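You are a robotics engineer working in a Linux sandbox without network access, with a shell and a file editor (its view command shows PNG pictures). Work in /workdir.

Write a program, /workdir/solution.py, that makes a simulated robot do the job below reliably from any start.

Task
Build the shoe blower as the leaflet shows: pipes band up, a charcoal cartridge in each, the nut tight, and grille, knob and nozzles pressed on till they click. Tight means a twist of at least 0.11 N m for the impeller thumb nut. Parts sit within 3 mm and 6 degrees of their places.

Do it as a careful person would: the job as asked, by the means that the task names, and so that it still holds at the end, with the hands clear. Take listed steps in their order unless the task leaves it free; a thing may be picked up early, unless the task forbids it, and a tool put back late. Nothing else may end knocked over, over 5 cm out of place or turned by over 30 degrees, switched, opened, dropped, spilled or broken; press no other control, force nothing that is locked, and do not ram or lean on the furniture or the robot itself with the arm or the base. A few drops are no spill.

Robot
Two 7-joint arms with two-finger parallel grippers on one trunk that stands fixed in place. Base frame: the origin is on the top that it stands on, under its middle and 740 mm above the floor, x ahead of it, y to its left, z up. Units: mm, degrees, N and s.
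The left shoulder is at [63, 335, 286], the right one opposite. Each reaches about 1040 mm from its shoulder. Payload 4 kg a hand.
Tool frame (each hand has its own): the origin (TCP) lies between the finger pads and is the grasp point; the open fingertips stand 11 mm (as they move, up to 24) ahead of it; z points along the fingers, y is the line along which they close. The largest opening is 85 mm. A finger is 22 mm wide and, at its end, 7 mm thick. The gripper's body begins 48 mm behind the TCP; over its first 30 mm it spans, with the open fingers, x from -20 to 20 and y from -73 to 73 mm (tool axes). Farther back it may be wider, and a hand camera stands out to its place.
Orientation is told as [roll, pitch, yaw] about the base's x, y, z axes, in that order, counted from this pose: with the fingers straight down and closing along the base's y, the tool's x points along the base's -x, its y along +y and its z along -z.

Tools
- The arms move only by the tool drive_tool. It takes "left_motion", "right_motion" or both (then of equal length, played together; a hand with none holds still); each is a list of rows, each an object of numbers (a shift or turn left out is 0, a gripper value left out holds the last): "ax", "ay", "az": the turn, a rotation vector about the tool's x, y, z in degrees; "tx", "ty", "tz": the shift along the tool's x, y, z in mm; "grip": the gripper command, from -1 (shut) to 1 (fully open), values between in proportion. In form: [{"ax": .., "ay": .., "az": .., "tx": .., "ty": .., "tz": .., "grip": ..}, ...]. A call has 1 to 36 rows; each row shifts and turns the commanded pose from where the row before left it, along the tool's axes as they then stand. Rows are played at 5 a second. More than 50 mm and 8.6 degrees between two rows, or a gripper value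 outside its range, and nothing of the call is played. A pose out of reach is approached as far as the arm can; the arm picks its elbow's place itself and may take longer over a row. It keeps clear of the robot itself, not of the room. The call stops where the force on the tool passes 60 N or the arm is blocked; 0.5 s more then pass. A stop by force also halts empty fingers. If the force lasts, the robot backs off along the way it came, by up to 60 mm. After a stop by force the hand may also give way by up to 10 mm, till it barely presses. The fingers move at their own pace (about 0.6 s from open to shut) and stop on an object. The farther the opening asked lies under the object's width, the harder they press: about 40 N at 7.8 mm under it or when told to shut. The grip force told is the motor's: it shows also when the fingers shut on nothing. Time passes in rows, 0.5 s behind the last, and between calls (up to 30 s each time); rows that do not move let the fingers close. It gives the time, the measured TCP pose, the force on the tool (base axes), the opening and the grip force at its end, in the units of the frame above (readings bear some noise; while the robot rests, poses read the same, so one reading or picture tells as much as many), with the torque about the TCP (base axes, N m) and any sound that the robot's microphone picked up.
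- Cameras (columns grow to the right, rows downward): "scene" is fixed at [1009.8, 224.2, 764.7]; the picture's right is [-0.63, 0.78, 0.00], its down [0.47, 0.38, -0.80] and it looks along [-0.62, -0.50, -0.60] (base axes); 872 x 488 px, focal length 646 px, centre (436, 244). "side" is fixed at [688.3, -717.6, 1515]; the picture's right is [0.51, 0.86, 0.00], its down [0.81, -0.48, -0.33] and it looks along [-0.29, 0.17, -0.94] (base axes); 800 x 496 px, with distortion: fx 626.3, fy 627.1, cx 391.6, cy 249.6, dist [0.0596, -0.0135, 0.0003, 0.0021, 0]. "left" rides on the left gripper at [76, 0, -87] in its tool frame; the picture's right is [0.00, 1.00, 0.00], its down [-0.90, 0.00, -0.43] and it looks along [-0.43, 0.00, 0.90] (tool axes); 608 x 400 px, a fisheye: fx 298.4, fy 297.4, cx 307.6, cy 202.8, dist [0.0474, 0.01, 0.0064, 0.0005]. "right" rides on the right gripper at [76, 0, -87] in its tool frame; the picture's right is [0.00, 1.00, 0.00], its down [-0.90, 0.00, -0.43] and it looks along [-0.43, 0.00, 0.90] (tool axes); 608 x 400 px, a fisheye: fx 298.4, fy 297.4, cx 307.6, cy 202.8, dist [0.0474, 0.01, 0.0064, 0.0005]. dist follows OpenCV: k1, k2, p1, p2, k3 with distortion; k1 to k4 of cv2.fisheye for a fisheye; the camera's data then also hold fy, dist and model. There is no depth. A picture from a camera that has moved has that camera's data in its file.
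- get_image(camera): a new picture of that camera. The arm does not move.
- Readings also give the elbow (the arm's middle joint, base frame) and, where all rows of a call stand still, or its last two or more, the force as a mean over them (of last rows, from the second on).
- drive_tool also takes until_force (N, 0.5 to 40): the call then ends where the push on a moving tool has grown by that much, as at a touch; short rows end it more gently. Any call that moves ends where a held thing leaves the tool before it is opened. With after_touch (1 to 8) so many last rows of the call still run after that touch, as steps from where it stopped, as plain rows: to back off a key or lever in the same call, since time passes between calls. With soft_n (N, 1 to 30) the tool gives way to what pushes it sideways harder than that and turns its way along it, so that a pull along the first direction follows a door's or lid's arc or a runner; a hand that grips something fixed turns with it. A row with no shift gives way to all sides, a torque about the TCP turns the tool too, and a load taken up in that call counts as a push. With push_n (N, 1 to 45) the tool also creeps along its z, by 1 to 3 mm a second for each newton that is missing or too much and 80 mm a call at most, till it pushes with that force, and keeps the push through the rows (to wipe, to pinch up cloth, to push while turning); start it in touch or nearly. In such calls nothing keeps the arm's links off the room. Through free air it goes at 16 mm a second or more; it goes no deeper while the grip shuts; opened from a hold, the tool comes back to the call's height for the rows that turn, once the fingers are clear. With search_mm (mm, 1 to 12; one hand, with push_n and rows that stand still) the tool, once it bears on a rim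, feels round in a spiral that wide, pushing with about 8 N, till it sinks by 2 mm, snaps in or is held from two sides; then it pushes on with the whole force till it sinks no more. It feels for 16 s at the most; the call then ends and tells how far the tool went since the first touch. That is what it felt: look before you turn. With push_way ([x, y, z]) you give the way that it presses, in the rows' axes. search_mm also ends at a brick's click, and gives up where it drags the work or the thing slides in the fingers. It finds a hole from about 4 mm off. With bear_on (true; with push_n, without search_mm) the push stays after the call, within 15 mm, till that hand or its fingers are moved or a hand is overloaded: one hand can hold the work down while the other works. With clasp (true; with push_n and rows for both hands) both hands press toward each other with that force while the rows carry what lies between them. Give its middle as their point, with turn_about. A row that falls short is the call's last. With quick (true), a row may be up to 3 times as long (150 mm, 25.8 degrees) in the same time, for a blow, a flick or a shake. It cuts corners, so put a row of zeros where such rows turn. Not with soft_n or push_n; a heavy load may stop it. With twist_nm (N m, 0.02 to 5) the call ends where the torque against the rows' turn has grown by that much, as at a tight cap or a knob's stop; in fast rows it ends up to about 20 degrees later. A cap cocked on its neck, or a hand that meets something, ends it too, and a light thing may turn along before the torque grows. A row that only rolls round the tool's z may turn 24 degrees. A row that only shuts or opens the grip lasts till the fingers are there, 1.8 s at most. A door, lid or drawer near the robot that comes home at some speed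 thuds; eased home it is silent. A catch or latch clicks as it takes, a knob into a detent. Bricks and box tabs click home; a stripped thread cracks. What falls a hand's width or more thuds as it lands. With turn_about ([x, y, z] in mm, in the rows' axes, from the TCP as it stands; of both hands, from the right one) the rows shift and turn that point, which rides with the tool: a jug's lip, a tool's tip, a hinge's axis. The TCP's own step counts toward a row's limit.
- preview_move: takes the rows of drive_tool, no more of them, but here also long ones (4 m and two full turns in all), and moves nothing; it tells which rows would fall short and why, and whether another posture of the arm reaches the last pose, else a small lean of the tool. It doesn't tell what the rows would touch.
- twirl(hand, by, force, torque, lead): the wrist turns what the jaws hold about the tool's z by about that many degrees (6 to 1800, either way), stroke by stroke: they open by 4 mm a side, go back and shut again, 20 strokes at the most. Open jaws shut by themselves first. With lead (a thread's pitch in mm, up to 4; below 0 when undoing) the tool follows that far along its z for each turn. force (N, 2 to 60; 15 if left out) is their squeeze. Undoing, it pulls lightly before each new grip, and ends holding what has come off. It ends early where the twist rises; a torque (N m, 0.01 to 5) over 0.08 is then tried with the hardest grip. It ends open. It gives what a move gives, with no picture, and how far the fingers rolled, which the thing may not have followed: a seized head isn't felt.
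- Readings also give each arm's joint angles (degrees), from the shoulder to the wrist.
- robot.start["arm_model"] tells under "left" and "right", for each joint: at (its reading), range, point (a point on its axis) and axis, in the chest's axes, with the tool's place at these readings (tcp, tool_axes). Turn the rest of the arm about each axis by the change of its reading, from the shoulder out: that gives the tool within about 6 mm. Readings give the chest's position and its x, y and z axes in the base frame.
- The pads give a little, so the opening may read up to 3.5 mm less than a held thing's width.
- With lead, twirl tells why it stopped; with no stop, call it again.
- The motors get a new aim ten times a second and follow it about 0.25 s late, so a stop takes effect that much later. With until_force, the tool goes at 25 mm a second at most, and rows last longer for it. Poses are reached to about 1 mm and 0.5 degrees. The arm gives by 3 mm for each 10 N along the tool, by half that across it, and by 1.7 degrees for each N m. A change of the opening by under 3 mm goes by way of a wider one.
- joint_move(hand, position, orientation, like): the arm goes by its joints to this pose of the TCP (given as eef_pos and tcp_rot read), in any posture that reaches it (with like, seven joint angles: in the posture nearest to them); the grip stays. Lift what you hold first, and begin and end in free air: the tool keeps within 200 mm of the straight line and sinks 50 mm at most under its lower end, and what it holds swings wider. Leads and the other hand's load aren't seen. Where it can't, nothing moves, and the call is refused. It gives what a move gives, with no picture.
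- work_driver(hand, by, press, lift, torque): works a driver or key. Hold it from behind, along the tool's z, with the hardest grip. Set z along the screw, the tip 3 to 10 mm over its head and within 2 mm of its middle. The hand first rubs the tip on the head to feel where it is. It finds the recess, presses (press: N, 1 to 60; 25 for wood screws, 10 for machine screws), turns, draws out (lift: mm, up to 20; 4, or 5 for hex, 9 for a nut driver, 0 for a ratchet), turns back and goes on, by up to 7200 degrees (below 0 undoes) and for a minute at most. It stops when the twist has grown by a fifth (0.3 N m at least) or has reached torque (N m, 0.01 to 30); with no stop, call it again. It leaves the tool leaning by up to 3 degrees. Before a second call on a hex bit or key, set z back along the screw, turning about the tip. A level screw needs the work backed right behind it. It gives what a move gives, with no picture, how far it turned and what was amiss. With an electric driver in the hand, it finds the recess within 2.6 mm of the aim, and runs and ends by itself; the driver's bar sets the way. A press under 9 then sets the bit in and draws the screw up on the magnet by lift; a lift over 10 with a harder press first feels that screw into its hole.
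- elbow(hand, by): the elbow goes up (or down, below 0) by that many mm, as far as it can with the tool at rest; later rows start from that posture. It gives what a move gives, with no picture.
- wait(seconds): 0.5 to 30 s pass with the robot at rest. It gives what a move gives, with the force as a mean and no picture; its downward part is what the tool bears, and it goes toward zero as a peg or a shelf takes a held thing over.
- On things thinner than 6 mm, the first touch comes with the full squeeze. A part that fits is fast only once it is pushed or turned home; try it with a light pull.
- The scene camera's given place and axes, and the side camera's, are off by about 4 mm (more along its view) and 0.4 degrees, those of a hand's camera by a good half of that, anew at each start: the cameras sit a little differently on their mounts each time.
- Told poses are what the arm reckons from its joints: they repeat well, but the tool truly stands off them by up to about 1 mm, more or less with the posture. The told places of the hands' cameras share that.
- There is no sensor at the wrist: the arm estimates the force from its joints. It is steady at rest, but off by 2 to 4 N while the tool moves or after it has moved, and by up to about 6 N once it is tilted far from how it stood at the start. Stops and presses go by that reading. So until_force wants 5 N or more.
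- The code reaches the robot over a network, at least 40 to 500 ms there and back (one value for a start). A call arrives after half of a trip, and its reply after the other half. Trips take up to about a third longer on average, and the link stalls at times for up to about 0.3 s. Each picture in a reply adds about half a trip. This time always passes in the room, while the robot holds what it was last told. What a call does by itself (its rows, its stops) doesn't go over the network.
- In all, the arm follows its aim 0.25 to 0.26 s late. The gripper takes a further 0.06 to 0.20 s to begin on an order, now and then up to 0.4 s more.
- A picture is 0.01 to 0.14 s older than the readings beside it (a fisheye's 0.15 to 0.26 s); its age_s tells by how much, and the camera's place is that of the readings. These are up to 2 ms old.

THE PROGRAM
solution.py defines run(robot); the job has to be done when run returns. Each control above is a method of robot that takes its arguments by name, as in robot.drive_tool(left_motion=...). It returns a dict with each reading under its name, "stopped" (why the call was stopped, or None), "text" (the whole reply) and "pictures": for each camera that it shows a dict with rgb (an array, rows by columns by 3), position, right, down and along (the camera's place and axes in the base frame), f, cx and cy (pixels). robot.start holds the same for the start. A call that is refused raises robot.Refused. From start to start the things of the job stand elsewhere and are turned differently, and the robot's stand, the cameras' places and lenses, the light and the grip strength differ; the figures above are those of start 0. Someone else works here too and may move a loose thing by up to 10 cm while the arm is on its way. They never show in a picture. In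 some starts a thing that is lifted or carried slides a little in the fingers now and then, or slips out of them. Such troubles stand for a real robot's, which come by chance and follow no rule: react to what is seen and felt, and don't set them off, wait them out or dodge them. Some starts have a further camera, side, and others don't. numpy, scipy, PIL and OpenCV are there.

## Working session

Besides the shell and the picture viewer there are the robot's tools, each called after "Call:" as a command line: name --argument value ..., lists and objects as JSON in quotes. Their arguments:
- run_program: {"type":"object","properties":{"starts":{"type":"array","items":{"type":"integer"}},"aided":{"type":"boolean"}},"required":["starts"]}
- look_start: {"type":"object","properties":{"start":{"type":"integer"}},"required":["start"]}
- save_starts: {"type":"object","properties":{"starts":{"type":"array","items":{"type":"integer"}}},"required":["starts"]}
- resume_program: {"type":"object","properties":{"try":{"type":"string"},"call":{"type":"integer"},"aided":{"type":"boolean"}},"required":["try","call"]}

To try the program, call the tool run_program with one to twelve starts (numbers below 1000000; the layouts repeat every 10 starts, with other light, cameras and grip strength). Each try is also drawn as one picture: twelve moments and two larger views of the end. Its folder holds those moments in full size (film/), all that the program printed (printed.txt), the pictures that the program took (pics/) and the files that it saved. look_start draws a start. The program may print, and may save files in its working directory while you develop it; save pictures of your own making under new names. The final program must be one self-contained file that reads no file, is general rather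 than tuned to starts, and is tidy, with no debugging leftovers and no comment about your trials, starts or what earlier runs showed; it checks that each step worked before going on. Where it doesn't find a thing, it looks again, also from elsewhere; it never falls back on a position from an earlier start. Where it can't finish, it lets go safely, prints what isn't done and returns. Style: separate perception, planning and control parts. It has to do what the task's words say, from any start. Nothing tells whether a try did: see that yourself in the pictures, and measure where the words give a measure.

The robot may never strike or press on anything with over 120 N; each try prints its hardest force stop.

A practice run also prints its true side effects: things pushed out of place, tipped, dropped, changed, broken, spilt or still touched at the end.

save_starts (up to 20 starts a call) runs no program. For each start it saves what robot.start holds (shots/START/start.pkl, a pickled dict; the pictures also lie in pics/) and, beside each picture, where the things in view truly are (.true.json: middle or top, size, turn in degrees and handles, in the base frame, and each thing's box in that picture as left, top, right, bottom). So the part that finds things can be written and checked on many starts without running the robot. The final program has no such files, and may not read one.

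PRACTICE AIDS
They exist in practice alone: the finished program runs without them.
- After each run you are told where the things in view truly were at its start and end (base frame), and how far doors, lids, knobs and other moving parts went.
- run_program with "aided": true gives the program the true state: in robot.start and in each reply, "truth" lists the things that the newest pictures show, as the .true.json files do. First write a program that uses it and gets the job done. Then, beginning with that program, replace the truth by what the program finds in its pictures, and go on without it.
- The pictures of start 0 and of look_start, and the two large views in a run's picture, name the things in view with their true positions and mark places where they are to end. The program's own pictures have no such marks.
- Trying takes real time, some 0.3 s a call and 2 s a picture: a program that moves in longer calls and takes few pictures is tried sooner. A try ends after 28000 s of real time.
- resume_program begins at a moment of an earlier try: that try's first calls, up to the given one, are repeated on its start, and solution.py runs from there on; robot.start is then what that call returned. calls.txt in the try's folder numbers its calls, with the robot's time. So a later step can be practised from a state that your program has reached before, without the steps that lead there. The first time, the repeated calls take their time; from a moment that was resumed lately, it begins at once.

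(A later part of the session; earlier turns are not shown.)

```bash
cd /workdir; cat src/30_planning.py src/40_control.py; cat dev/drill.py dev/dropper.py
```

```text
# ----------------------------------------------------------------- Planning

UPPER_ARM, FOREARM = 420.9, 314.4
WRIST_BEHIND = 309.5             # from the TCP back to the wrist
WRIST_SPAN = (252.0, 722.0)      # how near to the shoulder and how far from it the wrist gets
POLE = [(0, 0, 75, 0, 120), (0, 0, 35, 0, 1000)]
LEANS = (0, 8, -8, 16, -16, 24, -24)
STEEPEST = (-62, 28)             # how far the hand can lean either way with its fingertips at the table
OPEN = 85.0

# Where the hand looks at the table from: distance and bearing from the shoulder, and height.
LOOKOUTS = [(400, 0, 330), (400, -55, 330), (400, 50, 330), (260, 50, 330), (550, 25, 300), (550, -25, 300),
            (260, -45, 330), (420, 72, 330), (560, 55, 300), (560, -60, 300), (640, 0, 270)]


@dataclass(frozen=True)
class Pose:
    """A pose of the TCP in which the fingers close along a level line."""
    at: np.ndarray
    heading: float       # bearing of the camera's side, counted on through full turns
    lean: float = 0.0    # of the wrist toward the camera's side

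    @property
    def axes(self):
        return turn("z", self.heading) @ np.diag([1.0, -1.0, -1.0]) @ turn("y", -self.lean)

    @property
    def wrist(self):
        return self.at - WRIST_BEHIND * self.axes[:, 2]

    def shifted(self, by):
        return replace(self, at=self.at + by)

    def raised(self, z):
        return self if self.at[2] >= z else replace(self, at=point(self.at, z))

    def eased(self):
        """The pose with no more lean than suits a swing over the table."""
        return self if abs(self.lean) <= 30 else replace(self, lean=np.sign(self.lean) * 20)


@dataclass(frozen=True)
class Reach:
    """Where an arm gets to from its shoulder."""
    shoulder: np.ndarray

    def outward(self, at):
        return bearing(at - self.shoulder)

    def pose(self, distance, outward, z, roll=0.0):
        return Pose(point(self.shoulder + distance * toward(outward), z), outward + roll)

    def allows(self, pose):
        return WRIST_SPAN[0] < np.linalg.norm(pose.wrist - self.shoulder) < WRIST_SPAN[1]

    def suits(self, pose):
        """Whether the arm takes a steeply leaning pose with its elbow up and its joints well off their ends."""
        line = pose.wrist - self.shoulder
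        span = np.linalg.norm(line)
        if not WRIST_SPAN[0] + 20 < span < WRIST_SPAN[1] - 10:
            return False
        pitch = np.arccos(line[2] / span) + np.arccos((FOREARM ** 2 + span ** 2 - UPPER_ARM ** 2) / (2 * FOREARM * span))
        forearm = turn("z", bearing(line)) @ turn("y", np.degrees(pitch))
        twist, bend, roll = Rotation.from_matrix(forearm.T @ pose.axes * (-1, -1, 1)).as_euler("ZYZ", degrees=True)
        return abs(twist) < 90 and 15 < bend < 108 and abs(roll) < 162

    def lifted(self, pose):
        """The pose, raised as far as it takes to keep the wrist off the shoulder."""
        poses = (pose.shifted(rise * UP) for rise in range(0, 200, 10))
        return next(filter(self.allows, poses), pose)

    def way(self, start, goal, swing=False):
        """Poses from start to goal, a row apart: straight, or in a swing round the shoulder."""
        def spread(pose):
            xy = (gap(pose.at, self.shoulder), self.outward(pose.at)) if swing else pose.at[:2]
            return np.array([*xy, pose.at[2], pose.heading, pose.lean])

        def gather(a, b, z, heading, lean):
            return Pose(self.pose(a, b, z).at if swing else np.array([a, b, z]), heading, lean)

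        first, last = spread(start), spread(goal)
        moved = (last - first)[:3] * (1, np.radians(max(first[0], last[0])) if swing else 1, 1)
        count = max(np.linalg.norm(moved) / 35, np.linalg.norm((last - first)[3:]) / 7.5, 1)
        return [gather(*values) for values in np.linspace(first, last, int(np.ceil(count)) + 1)[1:]]

    def route(self, start, goal, height):
        """Poses from start to goal by way of this height."""
        up, over = start.raised(height), goal.raised(height)
        stops = (start, up, up.eased(), over.eased(), over, goal)
        return [pose for leg, (here, there) in enumerate(zip(stops, stops[1:])) if here is not there
                for pose in self.way(here, there, swing=leg == 2)]


@cache
def hand_points(opening):
    """Points all over the gripper, its camera and the wrist, in the tool frame."""
    boxes = [((40, 100), (-25, 25), (-120, -70)), ((0, 82), (-48, 48), (-200, -140))]
    boxes += [((-42, 42), (-42, 42), (z - 70, z)) for z in range(-78, -300, -70)]
    shapes = gripper_shapes(opening) + [np.array(list(product(*box))) for box in boxes]
    lines = [np.linspace(a, b, 5) for corners in shapes for a, b in combinations(corners, 2)]
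    return np.unique(np.vstack(lines).round(1), axis=0)


def clearance(points, columns, base):
    """The least distance from the points to the columns and to the base."""
    x, y, radius, _, top = np.array(columns, float).T
    beside = np.hypot(points[:, :1] - x, points[:, 1:2] - y) - radius
    return min(outside(beside, points[:, 2:] - top).min(), base.distance(points).min())


def grasp_pose(kind, foot, heading, lean):
    """The pose in which the fingers hold an upright part that has its foot here."""
    angle = np.radians(lean)
    drop = tip_ahead(kind.width) * np.cos(angle) + 11 * abs(np.sin(angle))
    waist = (kind.tips + min(kind.shoulder, kind.tips + 36)) / 2
    z = kind.tips + drop
    return Pose(foot + z * UP + (z - waist) * np.tan(angle) * toward(heading), heading, lean)


def loose_opening(kind):
    """The opening with which the fingers pass a part on both sides."""
    return 2 * kind.radius + 14


def travel_height(bench, kind=None):
    """The height of the TCP at which the hand, with a part of this kind in it, clears everything."""
    return bench.tallest + 50 + (kind.tips if kind else 0)


def room_merit(room):
    return min(room, 12) + 3 * min(room - 4, 0)


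def best_pose(reach, bench, kind, foot, lean):
    """The best pose with this lean to hold a part that has its foot here, after its merit."""
    others = [column for column in bench.columns if gap(column, foot) > 5] + POLE
    points, rated = hand_points(loose_opening(kind)), [(-np.inf, None)]
    for roll in range(-150, 151, 10):
        pose = grasp_pose(kind, foot, reach.outward(foot) + roll, lean)
        if reach.allows(pose) and reach.allows(pose.raised(travel_height(bench, kind))):
            room = clearance(pose.at + points @ pose.axes.T, others, bench.base)
            rated.append((room_merit(room) - abs(roll) / 40 - abs(lean) / 8, pose))
    return max(rated, key=itemgetter(0))


def plan_grasp(reach, bench, parts, spot):
    """Chooses one of these parts, and a grasp with whose lean it can also be brought to its spot on the base."""
    kind, rated = parts[0].kind, []
    for lean in LEANS:
        placing, _ = best_pose(reach, bench, kind, bench.base.place(spot, kind.seat), lean)
        for part in parts:
            picking, pose = best_pose(reach, bench, kind, part.at, lean)
            rated.append((picking + placing + 5 * min(part.score, 1), part, pose))
    merit, part, pose = max(rated, key=itemgetter(0))
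    if merit == -np.inf:
        raise Trouble(f"the {kind.name} or its place is out of reach")
    return part, pose


def carrying_pose(hold, now, foot, heading):
    """The pose that stands the held part upright with its foot here, given the pose of its last picture."""
    pose = Pose(foot, heading, now.lean - hold.tilt)
    return pose.shifted(pose.axes @ now.axes.T @ (now.at - hold.foot))


def plan_stroke(reach, foot):
    """The poses of one clockwise stroke round the nut; near the shoulder the wrist has to lean outward."""
    for lean, arc in product((0, 8, 16, 24), (90, 60, 37.5)):
        rolls = np.arange(arc, -arc - 1, -7.5)
        poses = [grasp_pose(NUT, foot, reach.outward(foot) + roll, lean) for roll in rolls]
        if all(map(reach.allows, poses)):
            return poses
    raise Trouble("the nut is out of reach")


class Aim:
    """Where a mouth is likeliest to be, given the places at which a part did not go in."""

    def __init__(self, guess):
        steps = np.arange(-3.5, 3.6, 0.1)
        self.places = point(guess, 0) + list(product(steps, steps, [0]))
        self.odds = self._near(guess, 0.85)

    def _near(self, at, spread):
        return np.exp(-((self.places - point(at, 0)) ** 2).sum(1) / (2 * spread ** 2))

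    def missed(self, at):
        self.odds *= 1 - 0.75 * self._near(at, 0.65)

    @property
    def best(self):
        return self.places[self.odds.argmax()]


@dataclass(frozen=True)
class Grip:
    """How the fingers hold a fallen part. Leaning the hand tilts the part by as much."""
    inside: np.ndarray   # its middle in the tool frame
    lean: float
    tilt: float          # of its top toward the camera's side

    def turned(self, by):
        return replace(self, lean=self.lean + by, tilt=self.tilt + by)

    def pose(self, middle, heading):
        pose = Pose(middle, heading, self.lean)
        return pose.shifted(-pose.axes @ self.inside)


@cache
def plan_grip(kind, tilt, lean, by, offset=0):
    """The best grip to take a part up, turn it by so much and set it down, after its merit.

    It is held near its middle, or by an offset nearer to its top.
    """
    middles = np.array(list(product(np.arange(-60, 60, 1.5), [0], np.arange(-30, 80, 1.5))))
    tip, axis = tip_ahead(kind.width), turn("y", lean - tilt) @ -UP
    wall = middles[:, None] + np.outer(np.arange(1, kind.shoulder) - kind.height / 2, axis)
    on_pads = np.minimum(11 - abs(wall[..., 0]), 17 - abs(wall[..., 2] - tip + 17))
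    astray = np.linalg.norm(middles + offset * axis - (tip - 10) * UP, axis=1)
    merits = np.minimum(ramp(on_pads, 0, 5).sum(1), 16) / 2 - astray / 15 - abs(offset) / 15
    fits = (on_pads.max(1) > 2) & (middles[:, 2] - kind.rest(180 - tilt + lean) > -40)
    for turned, spare in ((0, kind.tips if abs(tilt) < 20 else 2.5), (by, 2.5)):
        up = turn("y", lean + turned) @ -UP
        fits &= middles @ up - kind.rest(tilt + turned) + spare < (hand_points(kind.width) @ up).min()
    merits = np.where(fits, merits, -np.inf)
    return merits.max(), Grip(middles[merits.argmax()], lean, tilt)


def rate_pose(reach, bench, kind, pose):
    """The merit of a pose at a fallen part, by the room that the hand has there."""
    if not (reach.suits(pose) and reach.suits(pose.raised(travel_height(bench, kind)))):
        return -np.inf
    points = pose.at + hand_points(loose_opening(kind)) @ pose.axes.T
    room = clearance(points, bench.columns + POLE, bench.base)
    return room_merit(room) - 15 * bench.space.doubt(points) - abs(pose.heading - reach.outward(pose.at)) / 40


def plan_lifts(reach, bench, stray):
    """Ways to take a fallen part up, the best first: the grasp, and the grip with which it is set down."""
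    kind, rated = stray.kind, []
    offsets = range(-44, 45, 22) if kind is PIPE and 45 < stray.tilt < 135 else [0]
    for heading in reach.outward(stray.middle) + np.arange(-140, 141, 7):
        along, across, up = stray.axis @ turn("z", heading)
        if abs(across) > 0.2:
            continue
        tilt = 2 * round(bearing((up, along)) / 2)
        for goal, lean, offset in product(range(-180, 181, 90), range(STEEPEST[0], STEEPEST[1] + 1, 15), offsets):
            by = wrap(goal - tilt)
            if STEEPEST[0] - 5 <= lean + by <= STEEPEST[1] + 5:
                merit, grip = plan_grip(kind, tilt, lean, by, offset)
                grasp = grip.pose(stray.middle, heading)
                merit += rate_pose(reach, bench, kind, grasp) - 15 * abs(across) - abs(goal) / 30 - abs(lean) / 30
                rated.append((merit, (grasp, replace(grip.turned(by), tilt=goal))))
    return ranked(entry for entry in rated if entry[0] > -45)


def plan_standing(reach, bench, kind, grip):
    """Ways to stand a held part up on the table, the best first.

    Each is a place and the poses in which the hand sets it down there and, a quarter turn at a time,
    takes it anew and sets it down again. Every place lies midway between two things on the table.
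    """
    grips, rated = [grip], []
    while grips[-1].tilt:
        tilt = grips[-1].tilt
        by = -90 * np.sign(tilt)
        _, anew = plan_grip(kind, tilt, STEEPEST[int(tilt > 0)], by)
        grips += [anew, anew.turned(by)]
    things = np.array([column[:2] for column in bench.columns + POLE + [part.column for part in bench.taken]])
    for xy in 30 * np.unique(np.rint((things[:, None] + things) / 60).reshape(-1, 2), axis=0):
        around = point(xy, 10) + (kind.size + 15) * circle(12)
        room = clearance(point(xy, 0)[None], bench.columns + POLE, bench.base) - kind.size
        if room < 15 or not 220 < gap(xy, reach.shoulder) < 600:
            continue
        for heading in reach.outward(point(xy, 0)) + np.arange(-120, 121, 20):
            poses = [each.pose(point(xy, kind.rest(each.tilt)), heading) for each in grips]
            merit = min(rate_pose(reach, bench, kind, pose) for pose in poses[:3])
            rated.append((merit + min(room, 60) / 10 - 10 * bench.space.doubt(around), (xy, poses)))
    return ranked(entry for entry in rated if entry[0] > 0)


# ------------------------------------------------------------------ Control

class Dropped(Trouble):
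    """The part has left the fingers."""


class Stuck(Trouble):
    """The arm does not get on from its posture."""


def rows_through(start, poses):
    """The rows that take the tool from start through these poses."""
    rows = []
    for here, there in zip([start] + poses, poses):
        turned = Rotation.from_matrix(here.axes.T @ there.axes).as_rotvec(degrees=True)
        values = map(float, [*(there.at - here.at) @ here.axes, *turned])
        rows.append(dict(zip(("tx", "ty", "tz", "ax", "ay", "az"), values)))
    return rows


class Arm:
    """One arm with its gripper. Every move starts from the measured pose."""

    def __init__(self, robot, side):
        self.robot, self.side, self.reading = robot, side, robot.start
        first, second = robot.start["arm_model"][side]["point"][:2]
        shoulder = point(first, second[2]) @ np.array(robot.start["chest axes"])
        self.reach = Reach(robot.start["chest position"] + shoulder)
        self.clicked = False

    def read(self, name):
        return self.reading[f"{self.side}_{name}"]

    @property
    def at(self):
        return np.array(self.read("eef_pos"), float)

    @property
    def axes(self):
        return turn("xyz", self.read("tcp_rot")) @ np.diag([-1.0, 1.0, -1.0])

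    @property
    def pose(self):
        joints = self.read("joint angles")
        wound = self.reach.outward(self.at) + (joints[4] + joints[6]) * (1 if self.side == "right" else -1)
        heading = wound + wrap(bearing(self.axes[:, 0]) - wound)
        return Pose(self.at, heading, -np.degrees(np.arcsin(self.axes[2, 0])))

    def order(self, control, **arguments):
        try:
            self.reading = control(**arguments)
        except self.robot.Refused as refusal:
            raise Stuck(f"the robot refused: {refusal}") from refusal
        self.clicked |= "snap" in str(self.reading.get("heard"))

    def play(self, rows, **limit):
        """Plays these rows; tells whether the given limit of force ended them."""
        self.order(self.robot.drive_tool, **{f"{self.side}_motion": rows}, **limit)
        stopped = self.reading["stopped"]
        if stopped and "left the tool" in stopped:
            raise Dropped("it slipped out of the fingers")
        if "out of reach" in self.reading["text"]:
            raise Stuck("the arm fell short of its pose")
        if stopped and not (limit and "asked" in stopped):
            raise Trouble(f"the arm was {stopped}")
        return bool(stopped)

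    def reaches(self, poses):
        """Whether the arm would get through these poses."""
        rows = rows_through(self, poses[::-(len(poses) // 36 + 1)][::-1])
        with suppress(self.robot.Refused):
            return "every row is in reach" in self.robot.preview_move(**{f"{self.side}_motion": rows})["text"]
        return False

    def follow(self, poses, opening=None, start=None):
        """Goes through these poses and comes to rest. A hand under load is told the pose that it was sent to."""
        poses, batch = poses + poses[-1:], []
        rows = rows_through(start or self, poses)
        if opening is not None:
            rows[0]["grip"] = opening / 42.5 - 1
        for row, pose in zip(rows, poses):
            batch.append(row)
            if row is rows[-1] or len(batch) >= (36 if pose is pose.eased() else 3):
                self.play(batch)
                batch = []
                if start is None:
                    self.keep_elbow_up()

    def keep_elbow_up(self):
        """Raises the elbow if it has swung aside, as it does when the hand leans steeply."""
        aside = toward(self.reach.outward(self.pose.wrist) + 90)
        if abs((self.read("elbow") - self.reach.shoulder) @ aside) > 75:
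            self.order(self.robot.elbow, hand=self.side, by=200)

    def move(self, goal, opening=None):
        self.follow(self.reach.way(self.pose, goal), opening)

    def travel(self, goal, height, opening=None):
        self.follow(self.reach.route(self.pose, goal, height), opening)

    def shift(self, by, step=10.0, force=None):
        """Shifts the tool without turning it. With a force, tells whether a touch ended the move."""
        count = int(np.clip(np.ceil(np.linalg.norm(by) / step), 1, 35))
        rows = [dict(zip(("tx", "ty", "tz"), map(float, by @ self.axes / count)))] * count
        return self.play(rows + [{}], **({"until_force": force} if force else {}))

    def grip(self, opening):
        self.play([{"grip": opening / 42.5 - 1}])

    def clasp(self, opening):
        """Closes the fingers toward this opening and waits until they stand still."""
        with suppress(Dropped):
            self.grip(opening)
        for _ in range(5):
            before = self.read("opening")
            self.order(self.robot.wait, seconds=0.8)
            if abs(before - self.read("opening")) < 0.6:
                break

    def twist(self, torque):
        """Gives what is between the fingers a short clockwise turn; tells whether it held against this torque."""
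        self.order(self.robot.twirl, hand=self.side, by=24, torque=torque)
        return "torque asked" in (self.reading["stopped"] or "")

    def holds(self, opening):
        """Whether the fingers still press on something of this width."""
        return self.read("opening") > opening - 4 and self.read("grasp_force") > 1.5

    def reset(self, pose):
        """Goes by the joints to this pose, in a posture like the one that the arm began in."""
        angles = Rotation.from_matrix(pose.axes @ np.diag([-1.0, 1.0, -1.0])).as_euler("xyz", degrees=True)
        like = [*self.robot.start[f"{self.side}_joint angles"][:6], 0.0]
        self.order(self.robot.joint_move, hand=self.side, position=pose.at.tolist(), orientation=angles.tolist(),
                   like=like)

# ---- development: a drop is injected on each step of the kinds in _DRILL; failed steps are skipped
_DRILL = KINDS
_hover = Builder.hover
def _dhover(s, spot):
    if _D.get('want'): _D.update(want=False, armed=True)
    return _hover(s, spot)
Builder.hover = _dhover
def _dbuild(s):
    _seed(s.robot)
    if s.arm.reading['clock'] < 5: s.park_left_arm()
    s.attempt(s.calibrate); s.attempt(partial(s.survey, KINDS))
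    while len(s.bench.done) < len(STEPS):
        kind, spot = STEPS[len(s.bench.done)]
        _D['want'] = kind in _DRILL
        try: s.attempt(partial(s.mount_part, kind, spot))
        except Trouble:
            _log('FAILED', kind.name)
            s.leave(); s.lost = None
            STEPS[len(s.bench.done):] = [st for st in STEPS[len(s.bench.done):] if st[1] != spot]
        s.lost = None
        if kind is NUT and s.bench.done[-1:] == [(kind, spot)]: s.attempt(s.tighten)
Builder.build = _dbuild

# ---- development: lets go of the part in mid-carry, to exercise the recovery
_D = dict(armed=False, rng=None)
_play2 = Arm.play
def _dplay(self, rows, **k):
    if _D['armed'] and len(rows) > 4 and not k:
        _D['armed'] = False
        n = int(_D['rng'].integers(len(rows) // 3, len(rows)))
        rows = [dict(r) for r in rows[:n + 2]]; rows[n - 2 if n > 2 else 0]['grip'] = min(1, (self.read('opening') + (22 if _S['b'].hold.kind.squash else 12)) / 42.5 - 1)
        _play2(self, rows); _log('   INJECTED DROP row', n)
        raise Dropped('injected')
    return _play2(self, rows, **k)
Arm.play = _dplay
def _seed(robot): _D['rng'] = np.random.default_rng(int(abs(robot.start['pictures']['right']['rgb'].sum())) % 100000)
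```

```bash
cd /workdir; cat src/20_perception.py; cat dev/spy.py dev/sum.py dev/rec.py; cat dev/fell.py dev/ev.py dev/ov.py dev/ed.py
```

```text
# --------------------------------------------------------------- Perception

BLOOM = 0.55     # pixels by which a burnt-out surface spreads over its edge


def ramp(x, low, high):
    return np.clip((x - low) / (high - low), 0.0, 1.0)


def circle(count):
    return toward(np.arange(count) * 360.0 / count)


class View:
    """One picture of a hand's fisheye camera, with the camera's geometry."""

    def __init__(self, picture, mount, wood):
        self.rgb, self.wood = picture["rgb"], wood
        self.focal = np.array([picture["f"], picture["fy"]])
        self.centre = np.array([picture["cx"], picture["cy"]])
        self.dist = np.array(picture["dist"])
        self.told_at = np.array(picture["position"], float)
        axes = np.column_stack([picture[name] for name in ("right", "down", "along")])
        self.told_axes = Rotation.from_matrix(axes).as_matrix()
        self.remount(mount)
        self.free = np.zeros(self.rgb.shape[:2], np.uint8)
        self.free[4:-4, 4:-4] = 1

    def remount(self, mount):
        """Corrects the told place of the camera by a shift and a turn in its own axes."""
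        self.at = self.told_at + self.told_axes @ mount[:3]
        self.axes = self.told_axes @ Rotation.from_rotvec(mount[3:], degrees=True).as_matrix()

    def _stretch(self, angle):
        return 1.0 + sum(k * angle ** (2 * n + 2) for n, k in enumerate(self.dist))

    def project(self, points):
        seen = (points - self.at) @ self.axes
        side = np.hypot(seen[..., 0], seen[..., 1]) + 1e-9
        angle = np.arctan2(side, seen[..., 2])
        return seen[..., :2] * (angle * self._stretch(angle) / side)[..., None] * self.focal + self.centre

    def rays(self, pixels):
        flat = (pixels - self.centre) / self.focal
        side = angle = np.linalg.norm(flat, axis=-1) + 1e-9
        for _ in range(6):
            angle = side / self._stretch(angle)
        return np.column_stack([flat * (np.sin(angle) / side)[:, None], np.cos(angle)]) @ self.axes.T

    def lift(self, pixels, z):
        """Where the rays of these pixels come down to the height z."""
        rays = self.rays(pixels)
        return self.at + rays * ((z - self.at[2]) / np.minimum(rays[:, 2], -1e-3))[:, None]

    def hide(self, points, margin=3):
        """Takes the outline round these points out of use."""
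        hull = cv2.convexHull(np.clip(self.project(points), -2000, 2000).astype(np.int32))
        cv2.fillConvexPoly(self.free, hull, 0)
        cv2.polylines(self.free, [hull], True, 0, 2 * margin)

    def hide_hand(self, at, axes, opening):
        for corners in gripper_shapes(opening):
            self.hide(at + corners @ axes.T)

    def hide_part(self, kind, foot, axes):
        self.hide(foot + np.vstack([radius * circle(24) + z * UP for radius, z in kind.profile]) @ axes.T)

    def read(self, image, points):
        """The image's values at these points, nan where it does not show them."""
        u, v = np.moveaxis(np.rint(self.project(points)).astype(int), -1, 0)
        u, v = np.clip(u, 0, image.shape[1] - 1), np.clip(v, 0, image.shape[0] - 1)
        return np.where(self.free[v, u] > 0, image[v, u], np.nan)

    @cached_property
    def tones(self):
        """Logarithms of red over green, of blue over green and of green."""
        logs = np.log(cv2.GaussianBlur(self.rgb.astype(np.float32), (0, 0), 0.7) + 3)
        return np.dstack([logs[..., 0] - logs[..., 1], logs[..., 2] - logs[..., 1], logs[..., 1]])

    @cached_property
    def colours(self):
        """How far each pixel has each colour, judged against the table's wood."""
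        red, blue, light = np.moveaxis(self.tones - self.wood, -1, 0)
        maps = {"red": ramp(red, 0.1, 0.22),
                "yellow": ramp(0.3 * ramp(self.rgb[..., 1], 245.0, 252.0) - blue, 0.2, 0.32) * ramp(light, 0.1, 0.3),
                "teal": ramp(-red, 0.33, 0.45) * ramp(-blue, -0.5, -0.4) * ramp(-self.tones[..., 0], 0.08, 0.16)}
        plain = 1 - np.max(list(maps.values()), axis=0)
        maps["grey"] = plain * np.maximum(ramp(2.06 * blue - 1.76 * red, 0.5, 0.8), ramp(-light, 0.8, 1.1))
        maps["dark"] = maps["grey"] * (1 - ramp(light, 0.15, 0.35))
        maps["pale"] = maps["grey"] * ramp(light, 0.0, 0.2)
        maps["wood"] = plain - maps["grey"]
        return maps

    @cached_property
    def glare(self):
        """How far each pixel is burnt out."""
        return cv2.GaussianBlur(ramp(self.rgb, 240.0, 252.0).mean(-1).astype(np.float32), (0, 0), 0.7)

    @cached_property
    def grain(self):
        return np.abs(cv2.Laplacian(self.tones[..., 2].copy(), cv2.CV_32F))

    @cached_property
    def slopes(self):
        """The picture's slopes to the right and downward, raised where it is dark."""
        smooth = cv2.GaussianBlur(self.rgb.astype(np.float32), (0, 0), 0.7)
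        gain = np.sqrt(138 / (cv2.GaussianBlur(smooth.mean(-1), (0, 0), 6) + 10))[..., None]
        return [cv2.Scharr(smooth, cv2.CV_32F, dx, 1 - dx, scale=1 / 32) * gain for dx in (1, 0)]

    @cached_property
    def texture(self):
        """The way that the edges run at each pixel, whichever side is the brighter."""
        du, dv = self.slopes
        doubled = np.dstack([(du ** 2 - dv ** 2).mean(-1), (2 * du * dv).mean(-1)])
        size = np.sqrt(np.linalg.norm(doubled, axis=-1, keepdims=True)) + 4
        return doubled * np.minimum(size, 12) / size ** 2

    def edge_strength(self, pixels, normals, steps):
        """Strength of the edges across the normals, for pixels given as edges by samples by 2."""
        grid = pixels.astype(np.float32)
        du, dv = (cv2.remap(slope, grid, None, cv2.INTER_CUBIC) for slope in self.slopes)
        across = du * normals[:, None, :1] + dv * normals[:, None, 1:]
        sizes, signs = np.abs(steps)[:, None], np.sign(steps)[:, None]
        return np.select([sizes == BRIGHTER, sizes == REDDER],
                         [signs * across.mean(-1), signs * (across[..., 0] - across[..., 1])],
                         np.sqrt((across ** 2).mean(-1)))


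def wood_tone(views):
    """The table's colour, from the brown pixels around the robot's foot."""
    grid = np.stack(np.meshgrid(np.arange(0, 450, 6.0), np.arange(-600, 600, 6.0), 0.0), -1).reshape(-1, 3)
    tones = np.vstack([np.column_stack([view.read(view.tones[..., k], grid) for k in range(3)])
                       for view in views])
    brown = tones[tones[:, 0] - tones[:, 1] > 0.3]
    if len(brown) < 200:
        raise Trouble("the table is not in view")
    return np.median(brown, axis=0)


def share(values, unseen=0.0):
    """Mean over the last axis, with a given value for what is not seen."""
    return np.where(np.isnan(values), unseen, values).mean(-1)


def blocked(eye, points, columns):
    """Which of the points are hidden from the eye by upright cylinders."""
    hidden = np.zeros(len(points), bool)
    rays = eye - points
    for x, y, radius, bottom, top in columns:
        first, last = (np.clip((z - points[:, 2]) / rays[:, 2], 0, 1) for z in (bottom, top))
        offset = (x, y) - points[:, :2]
        nearest = (offset * rays[:, :2]).sum(1) / ((rays[:, :2] ** 2).sum(1) + 1e-9)
        miss = offset - np.clip(nearest, first, last)[:, None] * rays[:, :2]
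        hidden |= (last > first + 1e-3) & (np.linalg.norm(miss, axis=1) < radius + 1.5)
    return hidden


# An outline is an array of edge samples in a thing's own frame. Each row holds
# the point, the tangent, the outward normal and the step that the picture makes outward.

def edge_rows(points, tangents, normals, step):
    return np.column_stack([points, np.broadcast_to(tangents, points.shape),
                            np.broadcast_to(normals, points.shape), np.full(len(points), step)])


def ring_edge(xy, radius, z, step):
    normals = circle(int(np.clip(3 * radius, 16, 60)))
    return edge_rows(point(xy, z) + radius * normals, np.cross(UP, normals), normals, step)


def facing(edge, eye):
    """Which samples have their outer side toward the eye."""
    return ((eye - edge[:, :3]) * edge[:, 6:9]).sum(1) > 0


def part_outline(kind, eye, sunk=0.0, narrowed=1.0):
    """The edges that a part shows to an eye, above the height sunk: its contour, its rims and its bands."""
    normals = circle(int(np.clip(4 * kind.radius, 48, 80)))
    radii, heights = np.array([(0, 0), *kind.profile, (0, kind.height)]).T
    front = np.diff(heights) * ((normals @ eye)[:, None] - radii[1:]) > np.diff(radii) * (eye[2] - heights[1:])
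    side, corner = np.nonzero(front[:, :-1] != front[:, 1:])
    edges = [edge_rows(radii[corner + 1, None] * normals[side] + heights[corner + 1, None] * UP,
                       np.cross(UP, normals[side]), normals[side], ANY)]
    if gap(eye, (0, 0)) > kind.radius + 8:
        aside = np.degrees(np.arccos(kind.radius / gap(eye, (0, 0))))
        wall = np.outer(np.arange(3, kind.shoulder - 2, 4.0), UP)
        edges += [edge_rows(kind.radius * normal + wall, UP, normal, ANY)
                  for normal in toward(bearing(eye) + np.array([aside, -aside]))]
    if eye[2] > kind.height + 30:
        edges += [ring_edge((0, 0), radius, kind.height - depth, step) for radius, depth, step in kind.rims]
    if eye[2] < -30:
        edges += [ring_edge((0, 0), radius, depth, step) for radius, depth, step in kind.sole]
    for z, step in kind.bands:
        band = ring_edge((0, 0), kind.radius, z, step)
        band = band[facing(band, eye - 15 * band[:, 6:9])]
        edges.append(edge_rows(band[:, :3], band[:, 3:6], -UP, step))
    edges = np.vstack(edges)
    edges[:, [1, 4]] *= narrowed
    return edges[edges[:, 2] >= sunk]


def base_outline(columns, eye):
    """The edges that the base shows to an eye; columns are the parts mounted on it."""
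    ring = ring_edge(FAN, RING_RADIUS, RING_Z, BRIGHTER)
    ring_foot = ring_edge(FAN, RING_RADIUS, DECK_Z + 0.3, BRIGHTER)
    edges = [ring[~facing(ring, eye)], ring_foot[facing(ring_foot, eye)],
             ring_edge(FAN, 24.75, DECK_Z + 0.3, BRIGHTER)]
    for axis in (0, 1):
        for side in (-1, 1):
            normal, tangent = side * np.eye(3)[axis], np.eye(3)[1 - axis]
            along = np.arange(8 - DECK_HALF[1 - axis], DECK_HALF[1 - axis] - 8, 4.0)
            points = normal * (DECK_HALF[axis] - 1.0) + along[:, None] * tangent + (DECK_Z - 2.5) * UP
            edge = edge_rows(points, tangent, normal, DARKER)
            edges.append(edge[~facing(edge, eye + 12 * normal)])
    edges = np.vstack(edges)
    edges = [edges[~blocked(eye, edges[:, :3], [(*xy, SOCKET_RADIUS, DECK_Z, SOCKET_Z) for xy in SOCKETS])]]
    for xy in SOCKETS:
        hole = ring_edge(xy, 12.3, DECK_Z, BRIGHTER)
        mouth = hole[:, :3] + (eye - hole[:, :3]) * (SOCKET_Z - DECK_Z) / (eye[2] - DECK_Z)
        edges += [hole[np.linalg.norm(mouth[:, :2] - xy, axis=1) < SOCKET_BORE - 1.5],
                  ring_edge(xy, SOCKET_BORE, SOCKET_Z, BRIGHTER)]
    edges = np.vstack(edges)
    return edges[~blocked(eye, edges[:, :3], columns)]


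@dataclass
class Fit:
    at: np.ndarray
    axes: np.ndarray
    mount: np.ndarray
    support: float       # share of the outline in view that lies on an edge
    seen: float          # share of the outline that is in view

    @property
    def as_base(self):
        return Base(point(self.at, 0), bearing(self.axes[:, 0]))


def pictured(view, outline, at, axes):
    """The pixels of an outline in this pose, and the way that leads outward across it at each."""
    points, tangents, normals = at + outline[:, :3] @ axes.T, outline[:, 3:6] @ axes.T, outline[:, 6:9] @ axes.T
    pixels = view.project(points)
    across = (view.project(points + 0.2 * tangents) - pixels)[:, ::-1] * (1, -1)
    across /= np.linalg.norm(across, axis=1, keepdims=True) + 1e-12
    return pixels, across * np.sign((across * (view.project(points + 0.2 * normals) - pixels)).sum(1))[:, None]


def trace(view, outline, at, axes, reach):
    """Looks for an outline's edges within reach pixels of where they are due.

    Returns the samples that have one, its pixels, the way across it, and how many samples are in view.
    """
    outline = outline[~np.isnan(view.read(view.free, at + outline[:, :3] @ axes.T))]
    if len(outline) == 0:
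        return outline, np.zeros((0, 2)), np.zeros((0, 2)), 0
    pixels, across = pictured(view, outline, at, axes)
    steps = np.arange(-reach - 0.5, reach + 0.51, 0.5)
    strength = view.edge_strength(pixels[:, None] + steps[:, None] * across[:, None], across, outline[:, 9])
    before, here, after = strength[:, :-2], strength[:, 1:-1], strength[:, 2:]
    peaks = np.where((here >= before) & (here > after), here, 0)
    row, best = np.arange(len(outline)), (peaks * (1 - 0.5 * (steps[1:-1] / reach) ** 2)).argmax(1)
    a, b, c = before[row, best], here[row, best], after[row, best]
    shift = steps[1:-1][best] + 0.25 * (a - c) / np.minimum(a - 2 * b + c, -1e-6)
    found = peaks[row, best] > 3.0
    sides = pixels[:, None] + (shift[:, None] + (-2.5, 2.5))[..., None] * across[:, None]
    shift += BLOOM * np.diff(cv2.remap(view.glare, sides.astype(np.float32), None, cv2.INTER_LINEAR))[:, 0]
    return outline[found], (pixels + shift[:, None] * across)[found], across[found], len(outline)


def fit(views, outline_of, at, axes, spread, reaches, mount=None):
    """Fits a thing's pose to its edges in the views, and the camera's mount too if one is given.

    spread tells how far it may be shifted along each of its axes and turned about each; 0 fixes that.
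    """
    spread = np.r_[spread, np.zeros(6) if mount is None else (3, 3, 3, 0.3, 0.3, 0.3)]
    state, loose = np.r_[np.zeros(6), np.zeros(6) if mount is None else mount], np.flatnonzero(spread)

    def posed(values):
        return at + axes @ values[:3], axes @ turn("xyz", values[3:6])

    def misfit(values):
        (origin, frame), errors = posed(values), []
        for view, (samples, pixels, across, _) in zip(views, traces):
            if mount is not None:
                view.remount(values[6:])
            errors.append(((view.project(origin + samples[:, :3] @ frame.T) - pixels) * across).sum(1))
        return np.concatenate(errors)

    for reach in reaches:
        origin, frame = posed(state)
        outlines = [outline_of((view.at - origin) @ frame) for view in views]
        traces = [trace(view, outline, origin, frame, reach) for view, outline in zip(views, outlines)]
        for _ in range(3):
            errors = misfit(state)
            slopes = np.column_stack([(misfit(state + 1e-3 * np.eye(12)[k]) - errors) / 1e-3 for k in loose])
            weights = 1 / (1 + (errors / (0.25 * reach)) ** 2) ** 2
            prior = 1 / spread[loose] ** 2
            state[loose] -= np.linalg.solve(slopes.T @ (slopes * weights[:, None]) + np.diag(prior),
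                                            slopes.T @ (weights * errors) + prior * state[loose])
        errors = misfit(state)
    shown = sum(count for *_, count in traces)
    return Fit(*posed(state), state[6:], (np.abs(errors) < 0.7).sum() / max(shown, 1),
< truncated lines 305-456 >
...e(np.float32) for layer in (pale, clear, 1 - pale)]
    corners = np.array([(1, 1), (-1, 1), (-1, -1), (1, -1), (1, 1)])

    def border(grow):
        ends = corners * (DECK_HALF + grow)
        return np.vstack([np.linspace(a, b, int(gap(a, b) / 16), endpoint=False) for a, b in zip(ends, ends[1:])])

    probes = [np.vstack([border(-6), np.add(FAN, 43 * circle(16)[:, :2])]), border(5),
              FAN + np.vstack([18 * circle(8), 31 * circle(8)])[:, :2]]
    span = half - 62
    window = slice(half - span, half + span + 1)
    best, best_score = None, -np.inf
    for yaw in np.arange(0, 360, 3.0):
        score = np.zeros((2 * span + 1,) * 2, np.float32)
        for layer, spots, weight in zip(maps, probes, (1.0, 1.0, 0.5)):
            for dx, dy in np.rint(spots @ turn("z", yaw)[:2, :2].T / cell).astype(int):
                score += layer[window.start + dy:window.stop + dy,
                               window.start + dx:window.stop + dx] * (weight / len(spots))
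        if score.max() > best_score:
            row, column = np.unravel_index(score.argmax(), score.shape)
            best, best_score = Base(grid[window, window][row, column], yaw), score.max()
    return best


def measure_base(view, base, columns, rough=False):
    """Fits the base, which stands near this place and carries these columns. A rough fit forgives the mount."""
    outline, steps = partial(base_outline, columns), np.arange(-15, 15.1, 1.5)
    at, axes = strongest(view, outline, base.at, turn("z", base.yaw), (steps, steps, [0]))
    spread = (50, 50, 5, 0.5, 0.5, 20) if rough else (50, 50, 0.5, 0, 0, 20)
    return fit([view], outline, at, axes, spread, (7.0, 4.0, 2.0, 1.5))


def measure_mount(views, base):
    """Fits the bare base and the camera's mount to views from all round."""
    apparent = [measure_base(view, base, []) for view in views]
    middle = point(np.mean([seen.at for seen in apparent], axis=0), 0)
    shift = np.mean([point(middle - seen.at, 0) @ view.axes for view, seen in zip(views, apparent)], axis=0)
    return fit(views, partial(base_outline, []), middle, apparent[0].axes, (50, 50, 0.5, 0, 0, 20),
               (7.0, 4.0, 2.0, 1.5), np.r_[shift, 0, 0, 0])


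# ---- development logging
import pickle as _pk, time as _tm, traceback as _tb, os as _os
np.set_printoptions(precision=2, suppress=True, linewidth=220)
_LOG = open('log.txt', 'w'); _S = dict(n=0, truth=[], b=None, quiet=0, calls=0, t0=_tm.time())
def _log(*a): print(*a, file=_LOG, flush=True)
def _wrap(owner, name, after=None, before=None):
    g = globals()
    f = g[name] if owner is None else getattr(owner, name)
    def w(*a, **k):
        if before: before(*a, **k)
        r = f(*a, **k)
        if after: after(r, *a, **k)
        return r
    if owner is None: g[name] = w
    else: setattr(owner, name, w)
def _nm(x):
    if isinstance(x, Kind): return x.name
    if isinstance(x, Part): return f'{x.kind.name}@{x.at[:2].round(0)}'
    if isinstance(x, Pose): return f'pose{x.at.round(0)}h{x.heading:.0f}l{x.lean:.0f}'
    if isinstance(x, Stray): return f'stray {x.kind.name}{x.middle.round(0)} t{x.tilt:.0f} b{bearing(x.axis):.0f} f{x.floor:.1f}'
    if callable(x): return ''
    if isinstance(x, View): return 'view'
    if isinstance(x, list) and (len(x) > 9 or x and isinstance(x[0], tuple)): return f'[{len(x)}]'
    if isinstance(x, (list, tuple)) and x and isinstance(x[0], (Kind, Part, Pose)): return '[' + ','.join(map(_nm, x)) + ']'
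    return str(x)
_play = Arm.play
def _aplay(self, rows, **k):
    try: return _play(self, rows, **k)
    finally:
        r = self.reading; p = self.pose
        what = f'{len(rows)}rows' + ''.join(f' {a}={v}' for a, v in k.items())
        st = (r['stopped'] or '').split(';')[0].replace('(right hand)', '').replace('the force on the tool changed by as much as was asked', 'FORCE')
        _log(f"    t{r['clock']:.0f} {what} -> {self.at} h{p.heading:.0f} l{p.lean:.1f} F{self.read('ft_force')} Tz{self.read('torque')[2]} op{self.read('opening')}/{self.read('grasp_force')}", *([np.array(self.read('joint angles')).astype(int)] if _S['b'].lost else []), st, r.get('heard') or '')
        if 'short' in r['text'] or 'reach' in r['text']: _log('    TEXT', [l for l in r['text'].split('\n') if 'short' in l or 'reach' in l], self.read('joint angles'))
Arm.play = _aplay
_wrap(Arm, 'twist', lambda r, a, t: _log(f"    TWIST {t} -> {r} rolled {a.reading.get('fingers rolled')} strokes {a.reading.get('strokes')} {a.reading['stopped']} {a.at} h{a.pose.heading:.0f} op{a.read('opening')}", a.reading.get('heard') or ''))
_wrap(Arm, 'clasp', lambda r, a, o: _log(f"    clasped op{a.read('opening')}/{a.read('grasp_force')}"))
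class _Robot:
    def __init__(s, r): s.r = r
    def __getattr__(s, n):
        _S['calls'] += n in ('drive_tool', 'twirl', 'joint_move', 'wait', 'elbow', 'preview_move')
        return getattr(s.r, n)
    def get_image(s, **k):
        _S['calls'] += 1
        r = s.r.get_image(**k); _S['n'] += 1; _S['truth'] = r.get('truth', []); b = _S['b']
        h = b.hold
        _pk.dump(dict(pic=r['pictures']['right'], at=b.arm.at, axes=b.arm.axes, op=b.arm.read('opening'), truth=_S['truth'], mount=b.mount, wood=b.wood,
                      base=b.bench.base and (b.bench.base.at, b.bench.base.yaw), mounted=b.bench.mounted,
                      hold=h and (h.kind.name, h.in_view, h.opening)), open(f"v{_S['n']:03d}.pkl", 'wb'))
        _log(f"  pic {_S['n']} call {_S['calls']}")
        return r
def _fit(f): return f'{f.at} s{f.support:.2f} v{f.seen:.2f}'
def _true(at, r=25):
    ts = [t for t in _S['truth'] if gap(t['centre'], at) < r and t['name'] != 'blower base']
    return ' '.join(f"<{t['name'].split()[-1]} {t['centre'][:2]} z{t['foot_top_z'][0]} t{t['tilt']}>" for t in ts)
def _q(d):
    def f(*a, **k): _S['quiet'] += d
    return f
_wrap(None, 'find_kind', before=_q(1), after=_q(-1))
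_wrap(None, 'measure_part', lambda r, v, kind, at, *a, **k: _S['quiet'] or _log('      part', kind.name, _fit(r), 'off', r.at - at, _true(at)))
_track = Hold.track
def _htrack(h, v):
    foot, axes = v.at + v.axes @ h.in_view[0], v.axes @ h.in_view[1]; _track(h, v); d = (h.foot - foot) @ axes
    _log('      held', h.foot, f'tilt {h.tilt:.1f}', f'SLID {d}' if np.abs(d).max() > .05 else '', _true(h.foot, 8))
Hold.track = _htrack
_wrap(Hold, '__init__', lambda r, h, kind, v, foot, axes, op: _log('      grip', h.foot, 'off', (h.foot - foot) @ axes, len(h.edges)))
_wrap(None, 'measure_base', lambda r, v, b, c, **k: _log('      base', _fit(r), f'yaw {r.as_base.yaw:.2f} off', r.at[:2] - b.at[:2]))
_wrap(None, 'measure_mount', lambda r, v, b: _log('      mount', _fit(r), r.mount))
_wrap(Bench, 'note', lambda r, s, v: _log('      note', *[f'{p.kind.name[:3]}({p.at[0]:.0f},{p.at[1]:.0f}){p.score:.1f}' for p in r], '| lacks', [k.name[:3] + str(s.lacks(k)) for k in KINDS if s.lacks(k)]))
_wrap(None, 'plan_grasp', lambda r, reach, *a: _log('      plan', _nm(r[0]), _nm(r[1]), f'roll {r[1].heading - reach.outward(r[1].at):.0f}'))
_wrap(None, 'measure_stray', lambda r, v, g: _log('      measured', _nm(r), '| guess', g.middle.round(0), _true(g.middle if r is None else r.middle, 30)))
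_wrap(None, 'spot_strays', lambda r, *a: _log('      spotted', *[m.round(0) for m in r[:3]]))
_wrap(Arm, 'reaches', lambda r, a, p: _log('      preview', r, _nm(p[-1]), f'roll {p[-1].heading - a.reach.outward(p[-1].at):.0f}'))
for _n, _f in list(vars(Builder).items()):
    if callable(_f) and _n not in ('look', 'look_from', 'lookouts', 'check_base', '__init__', 'mouth_in', 'shows', 'push_home', 'attempt'):
        _wrap(Builder, _n, before=lambda s, *a, _n=_n, **k: _log(_n.upper(), *map(_nm, a)))
_wrap(Builder, '__init__', before=lambda s, r: _S.update(b=s))
_ti = Trouble.__init__
Trouble.__init__ = lambda s, *a: (_log('!! TROUBLE', type(s).__name__, *a), _ti(s, *a))[1]
_run = run
def run(robot):
    try: _run(_Robot(robot))
    except Exception: _log(_tb.format_exc()); print(_tb.format_exc()[-150:])
    _log('END real', round(_tm.time() - _S['t0']), 'cpu', round(_tm.process_time()), 'pics', _S['n'])
import sys,re,glob
# one line per attempt: sum.py RUNGLOB [all]
for d in sorted(glob.glob('/workdir/runs/'+sys.argv[1])):
    L=open(d+'/log.txt').read().split('\n'); print('==',d.split('/')[-1],[l for l in L if l.startswith('END')],*[l.strip()[6:] for l in L if l.startswith('      mount')])
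    cur='';pic=0;odd=False
    def flush():
        if cur and (odd or len(sys.argv)>2): print(cur)
    for i,l in enumerate(L):
        if l.startswith('  pic'): pic=int(l.split()[1])
        if l.startswith('MOUNT_PART'): flush(); cur='%s@%d:'%(l.split()[1][:4],pic); odd=False; n=0
        elif l.startswith('!!'): cur+=' !![%d %s]'%(pic,l[11:70]); odd=True
        elif l.startswith('      plan'): pl=re.search(r'l(-?\d+) roll (-?\d+)',l); 
        elif l.startswith('INSERT'): cur+=' L%s/r%s'%pl.groups()
        elif l.startswith('LOWER'):
            z=[x for x in L[i+1:i+5] if x.startswith('      held')]; n+=1
            cur+=' %s>%s%s'%(l.split()[1][:-2],re.search(r'(-?[\d.]+) *\] tilt',z[0])[1][:5] if z else '?','*' if 'snap' in L[i+1] else ''); odd|=n>(3 if cur[:4]=='nozz' else 1)
        elif l.startswith('RELEASE'):
            z=[x for x in L[i+1:i+7] if x.startswith('      part')]
            if z:
                m=re.search(r's([\d.]+) v[\d.]+ off \[ *(\S+) +(\S+)',z[0]); g=(float(m[2])**2+float(m[3])**2)**.5; cur+=' chk s%s d%.1f'%(m[1],g); odd|=g>2 or float(m[1])<.53
        elif 'TWIST' in l: cur+=' tw%s/%s'%(l.split()[3][0],l.split()[5]); odd|=cur.count(' tw')>3
        elif 'SLID' in l: cur+=' SLID@%d'%pic; odd=True
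        elif l.startswith('    TEXT') and 'left hand' not in l: cur+=' SHORT'; odd=True
    flush()
import sys,re,glob
# recovery summary: rec.py RUNGLOB
for d in sorted(glob.glob('/workdir/runs/'+sys.argv[1])):
    L=open(d+'/log.txt').read().split('\n'); print('==',d.split('/')[-1],[l for l in L if l.startswith('END')]); cur='';pic=0;last=None
    for l in L:
        if l.startswith('  pic'): pic=int(l.split()[1])
        if l.startswith('MOUNT_PART') and l!=last:
            if '!' in cur: print(cur)
            cur='%s@%d:'%(l.split()[1][:4],pic); last=l
        elif l.startswith('!!'): cur+=' !drop' if 'injected' in l else ' !![%d %s]'%(pic,l[11:64])
        elif l.startswith('      measured'):
            m=re.search(r'(\[.*?\]) t(\d+) b\S+ f(\S+)',l); cur+=' none' if 'measured None' in l else ' <%d:%s t%s f%s%s>'%(pic,','.join(m[1][1:-1].replace('.','').split()[:2]),m[2],m[3].split('.')[0],'' if '<' in l else ' ?')
        elif l.startswith('      preview False'): cur+='x'
        elif l.startswith('SET_DOWN'): cur+=' set(l%s)'%re.search(r'l(-?\d+) ',l)[1]
        elif l.startswith('PICK_UP') and '!' in cur: cur+=' pick'
        elif l.startswith('FAILED'): cur+=' FAILED'
        elif l.startswith('Traceback'): cur+=' TRACEBACK'
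    if '!' in cur: print(cur)
import sys,re,ast; sys.path.insert(0,'/workdir/dev')
from ov import *
SHORT={'impeller':IMPELLER,'nut':NUT,'cowl':COWL,'pad':PAD,'grille':GRILLE,'knob':KNOB,'pipe':PIPE,'cartridge':CARTRIDGE,'nozzle':NOZZLE}
def cases(pat='020_*'):
    out=[]
    for d in sorted(glob.glob('/workdir/runs/'+pat)):
        L=open(d+'/log.txt').read().split('\n')
        for i,l in enumerate(L):
            if l.startswith('FELL'):
                news=ast.literal_eval(re.search(r'(\[\(.*\)\]|\[\]) pic',l)[1]); pic=int(l.split()[-1]); more=[]
                for m in L[i+1:]:
                    if m.startswith(('FETCH','MOUNT_PART','SKIP','END')): break
                    if m.startswith('  pic'): more.append(int(m.split()[1]))
                for k,(name,c,t) in enumerate(news[:2]):
                    if name in SHORT and c[2]>0: out.append(dict(run=d.split('/')[-1],kind=SHORT[name],c=np.array(c),tilt=t,far=pic,near=more[2*k:2*k+2],own=name in l.split('from')[0]))
    return out
def crop(v,c,mm=60,px=220,txt=''):
    u=v.project(c); r=int(mm*300/np.linalg.norm(c-v.at))
    im=cv2.getRectSubPix(v.rgb,(2*r,2*r),tuple(map(float,u))); im=cv2.resize(im,(px,px),interpolation=cv2.INTER_CUBIC)
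    im=(255*(im/255.)**0.7).astype(np.uint8); cv2.putText(im,txt,(2,12),0,0.42,(255,0,255),1); return im
if __name__=='__main__':
    T=[]
    for c in cases():
        if c['kind'].name.split()[-1] in sys.argv[1:] and c['near'] and c['own']:
            T.append(crop(pk(c['run'],c['near'][0]),c['c'],max(c['kind'].radius*1.7,c['kind'].height*.7),txt=f"{c['run'][-2:]}:{c['near'][0]} t{c['tilt']} z{c['c'][2]:.0f}"))
    sheet(T,7)
import sys; sys.path[:0]=['/workdir/dev','/tmp']
from geo import pic_of, truth_of, glob, pickle, json
from sol_lib import *
import time
np.set_printoptions(precision=2,suppress=True,linewidth=200)
CAM=np.array([[0,-.9026,-.4305],[1,0,0],[0,-.4305,.9026]])  # camera axes (columns) in the tool frame
def view_of(png,mount=np.zeros(6),wood=None,opening=85):
    v=View(pic_of(png),mount,wood); axes=v.told_axes@CAM.T; at=v.told_at-axes@[76,0,-87]
    v.hide_hand(at,axes,opening); v.tool=(at,axes); return v
NAMES={'fan impeller':IMPELLER,'impeller thumb nut':NUT,'fan cowl':COWL,'filter pad':PAD,'intake grille':GRILLE,'timer knob':KNOB,'air pipe':PIPE,'charcoal cartridge':CARTRIDGE,'air nozzle':NOZZLE}
def draw(v,outline,at,axes=np.eye(3),im=None,scale=1,col=(255,0,255)):
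    im=cv2.resize(v.rgb,None,fx=scale,fy=scale,interpolation=cv2.INTER_CUBIC) if im is None else im
    for p in v.project(at+outline[:,:3]@axes.T): cv2.circle(im,tuple(int(round((k+.5)*scale-.5)) for k in p),0 if scale<3 else 1,col,-1)
    return im
def pk(run,n,mount=None):
    d=pickle.load(open(f'/workdir/runs/{run}/v{n:03d}.pkl','rb'))
    v=View(d['pic'],d['mount'] if mount is None else mount,d['wood']); v.hide_hand(d['at'],d['axes'],d['op']); v.d=d
    v.heading=bearing(d['axes'][:,0]); v.base=d['base'] and Base(*d['base']); return v
KIND={k.name:k for k in KINDS}
import sys; sys.path.insert(0,'/workdir/dev')
from ev import *
from PIL import Image
def tile(v,kind=None,f=None,op=None,crop=(190,150,430,380),sc=2,txt=''):
    im=cv2.resize(v.rgb,None,fx=sc,fy=sc,interpolation=cv2.INTER_CUBIC)
    im=(255*(im/255.)**0.6).astype(np.uint8)
    if f is not None:
        o=part_outline(kind,(v.at-f.at)@f.axes,narrowed=op/(2*kind.radius) if kind.squash and op else 1.0)
        o=o[~np.isnan(v.read(v.free,f.at+o[:,:3]@f.axes.T))]
        draw(v,o,f.at,f.axes,im,sc)
    im=im[crop[1]*sc:crop[3]*sc,crop[0]*sc:crop[2]*sc].copy(); cv2.putText(im,txt,(4,14),0,0.5,(255,0,255),1); return im
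def sheet(T,cols=4,name='/tmp/m.png'):
    while len(T)%cols: T.append(0*T[0])
    Image.fromarray(np.vstack([np.hstack(T[i:i+cols]) for i in range(0,len(T),cols)])).save(name)
def sub(s,a,b):
    assert s.count(a)==1,(s.count(a),a); return s.replace(a,b)
def between(s,a,b,new):
    i=s.index(a); j=s.index(b,i) if b else len(s); return s[:i]+new+s[j:]
def edit(name,f):
    p='/workdir/src/'+name; s=f(open(p).read()); open(p,'w').write(s)
```

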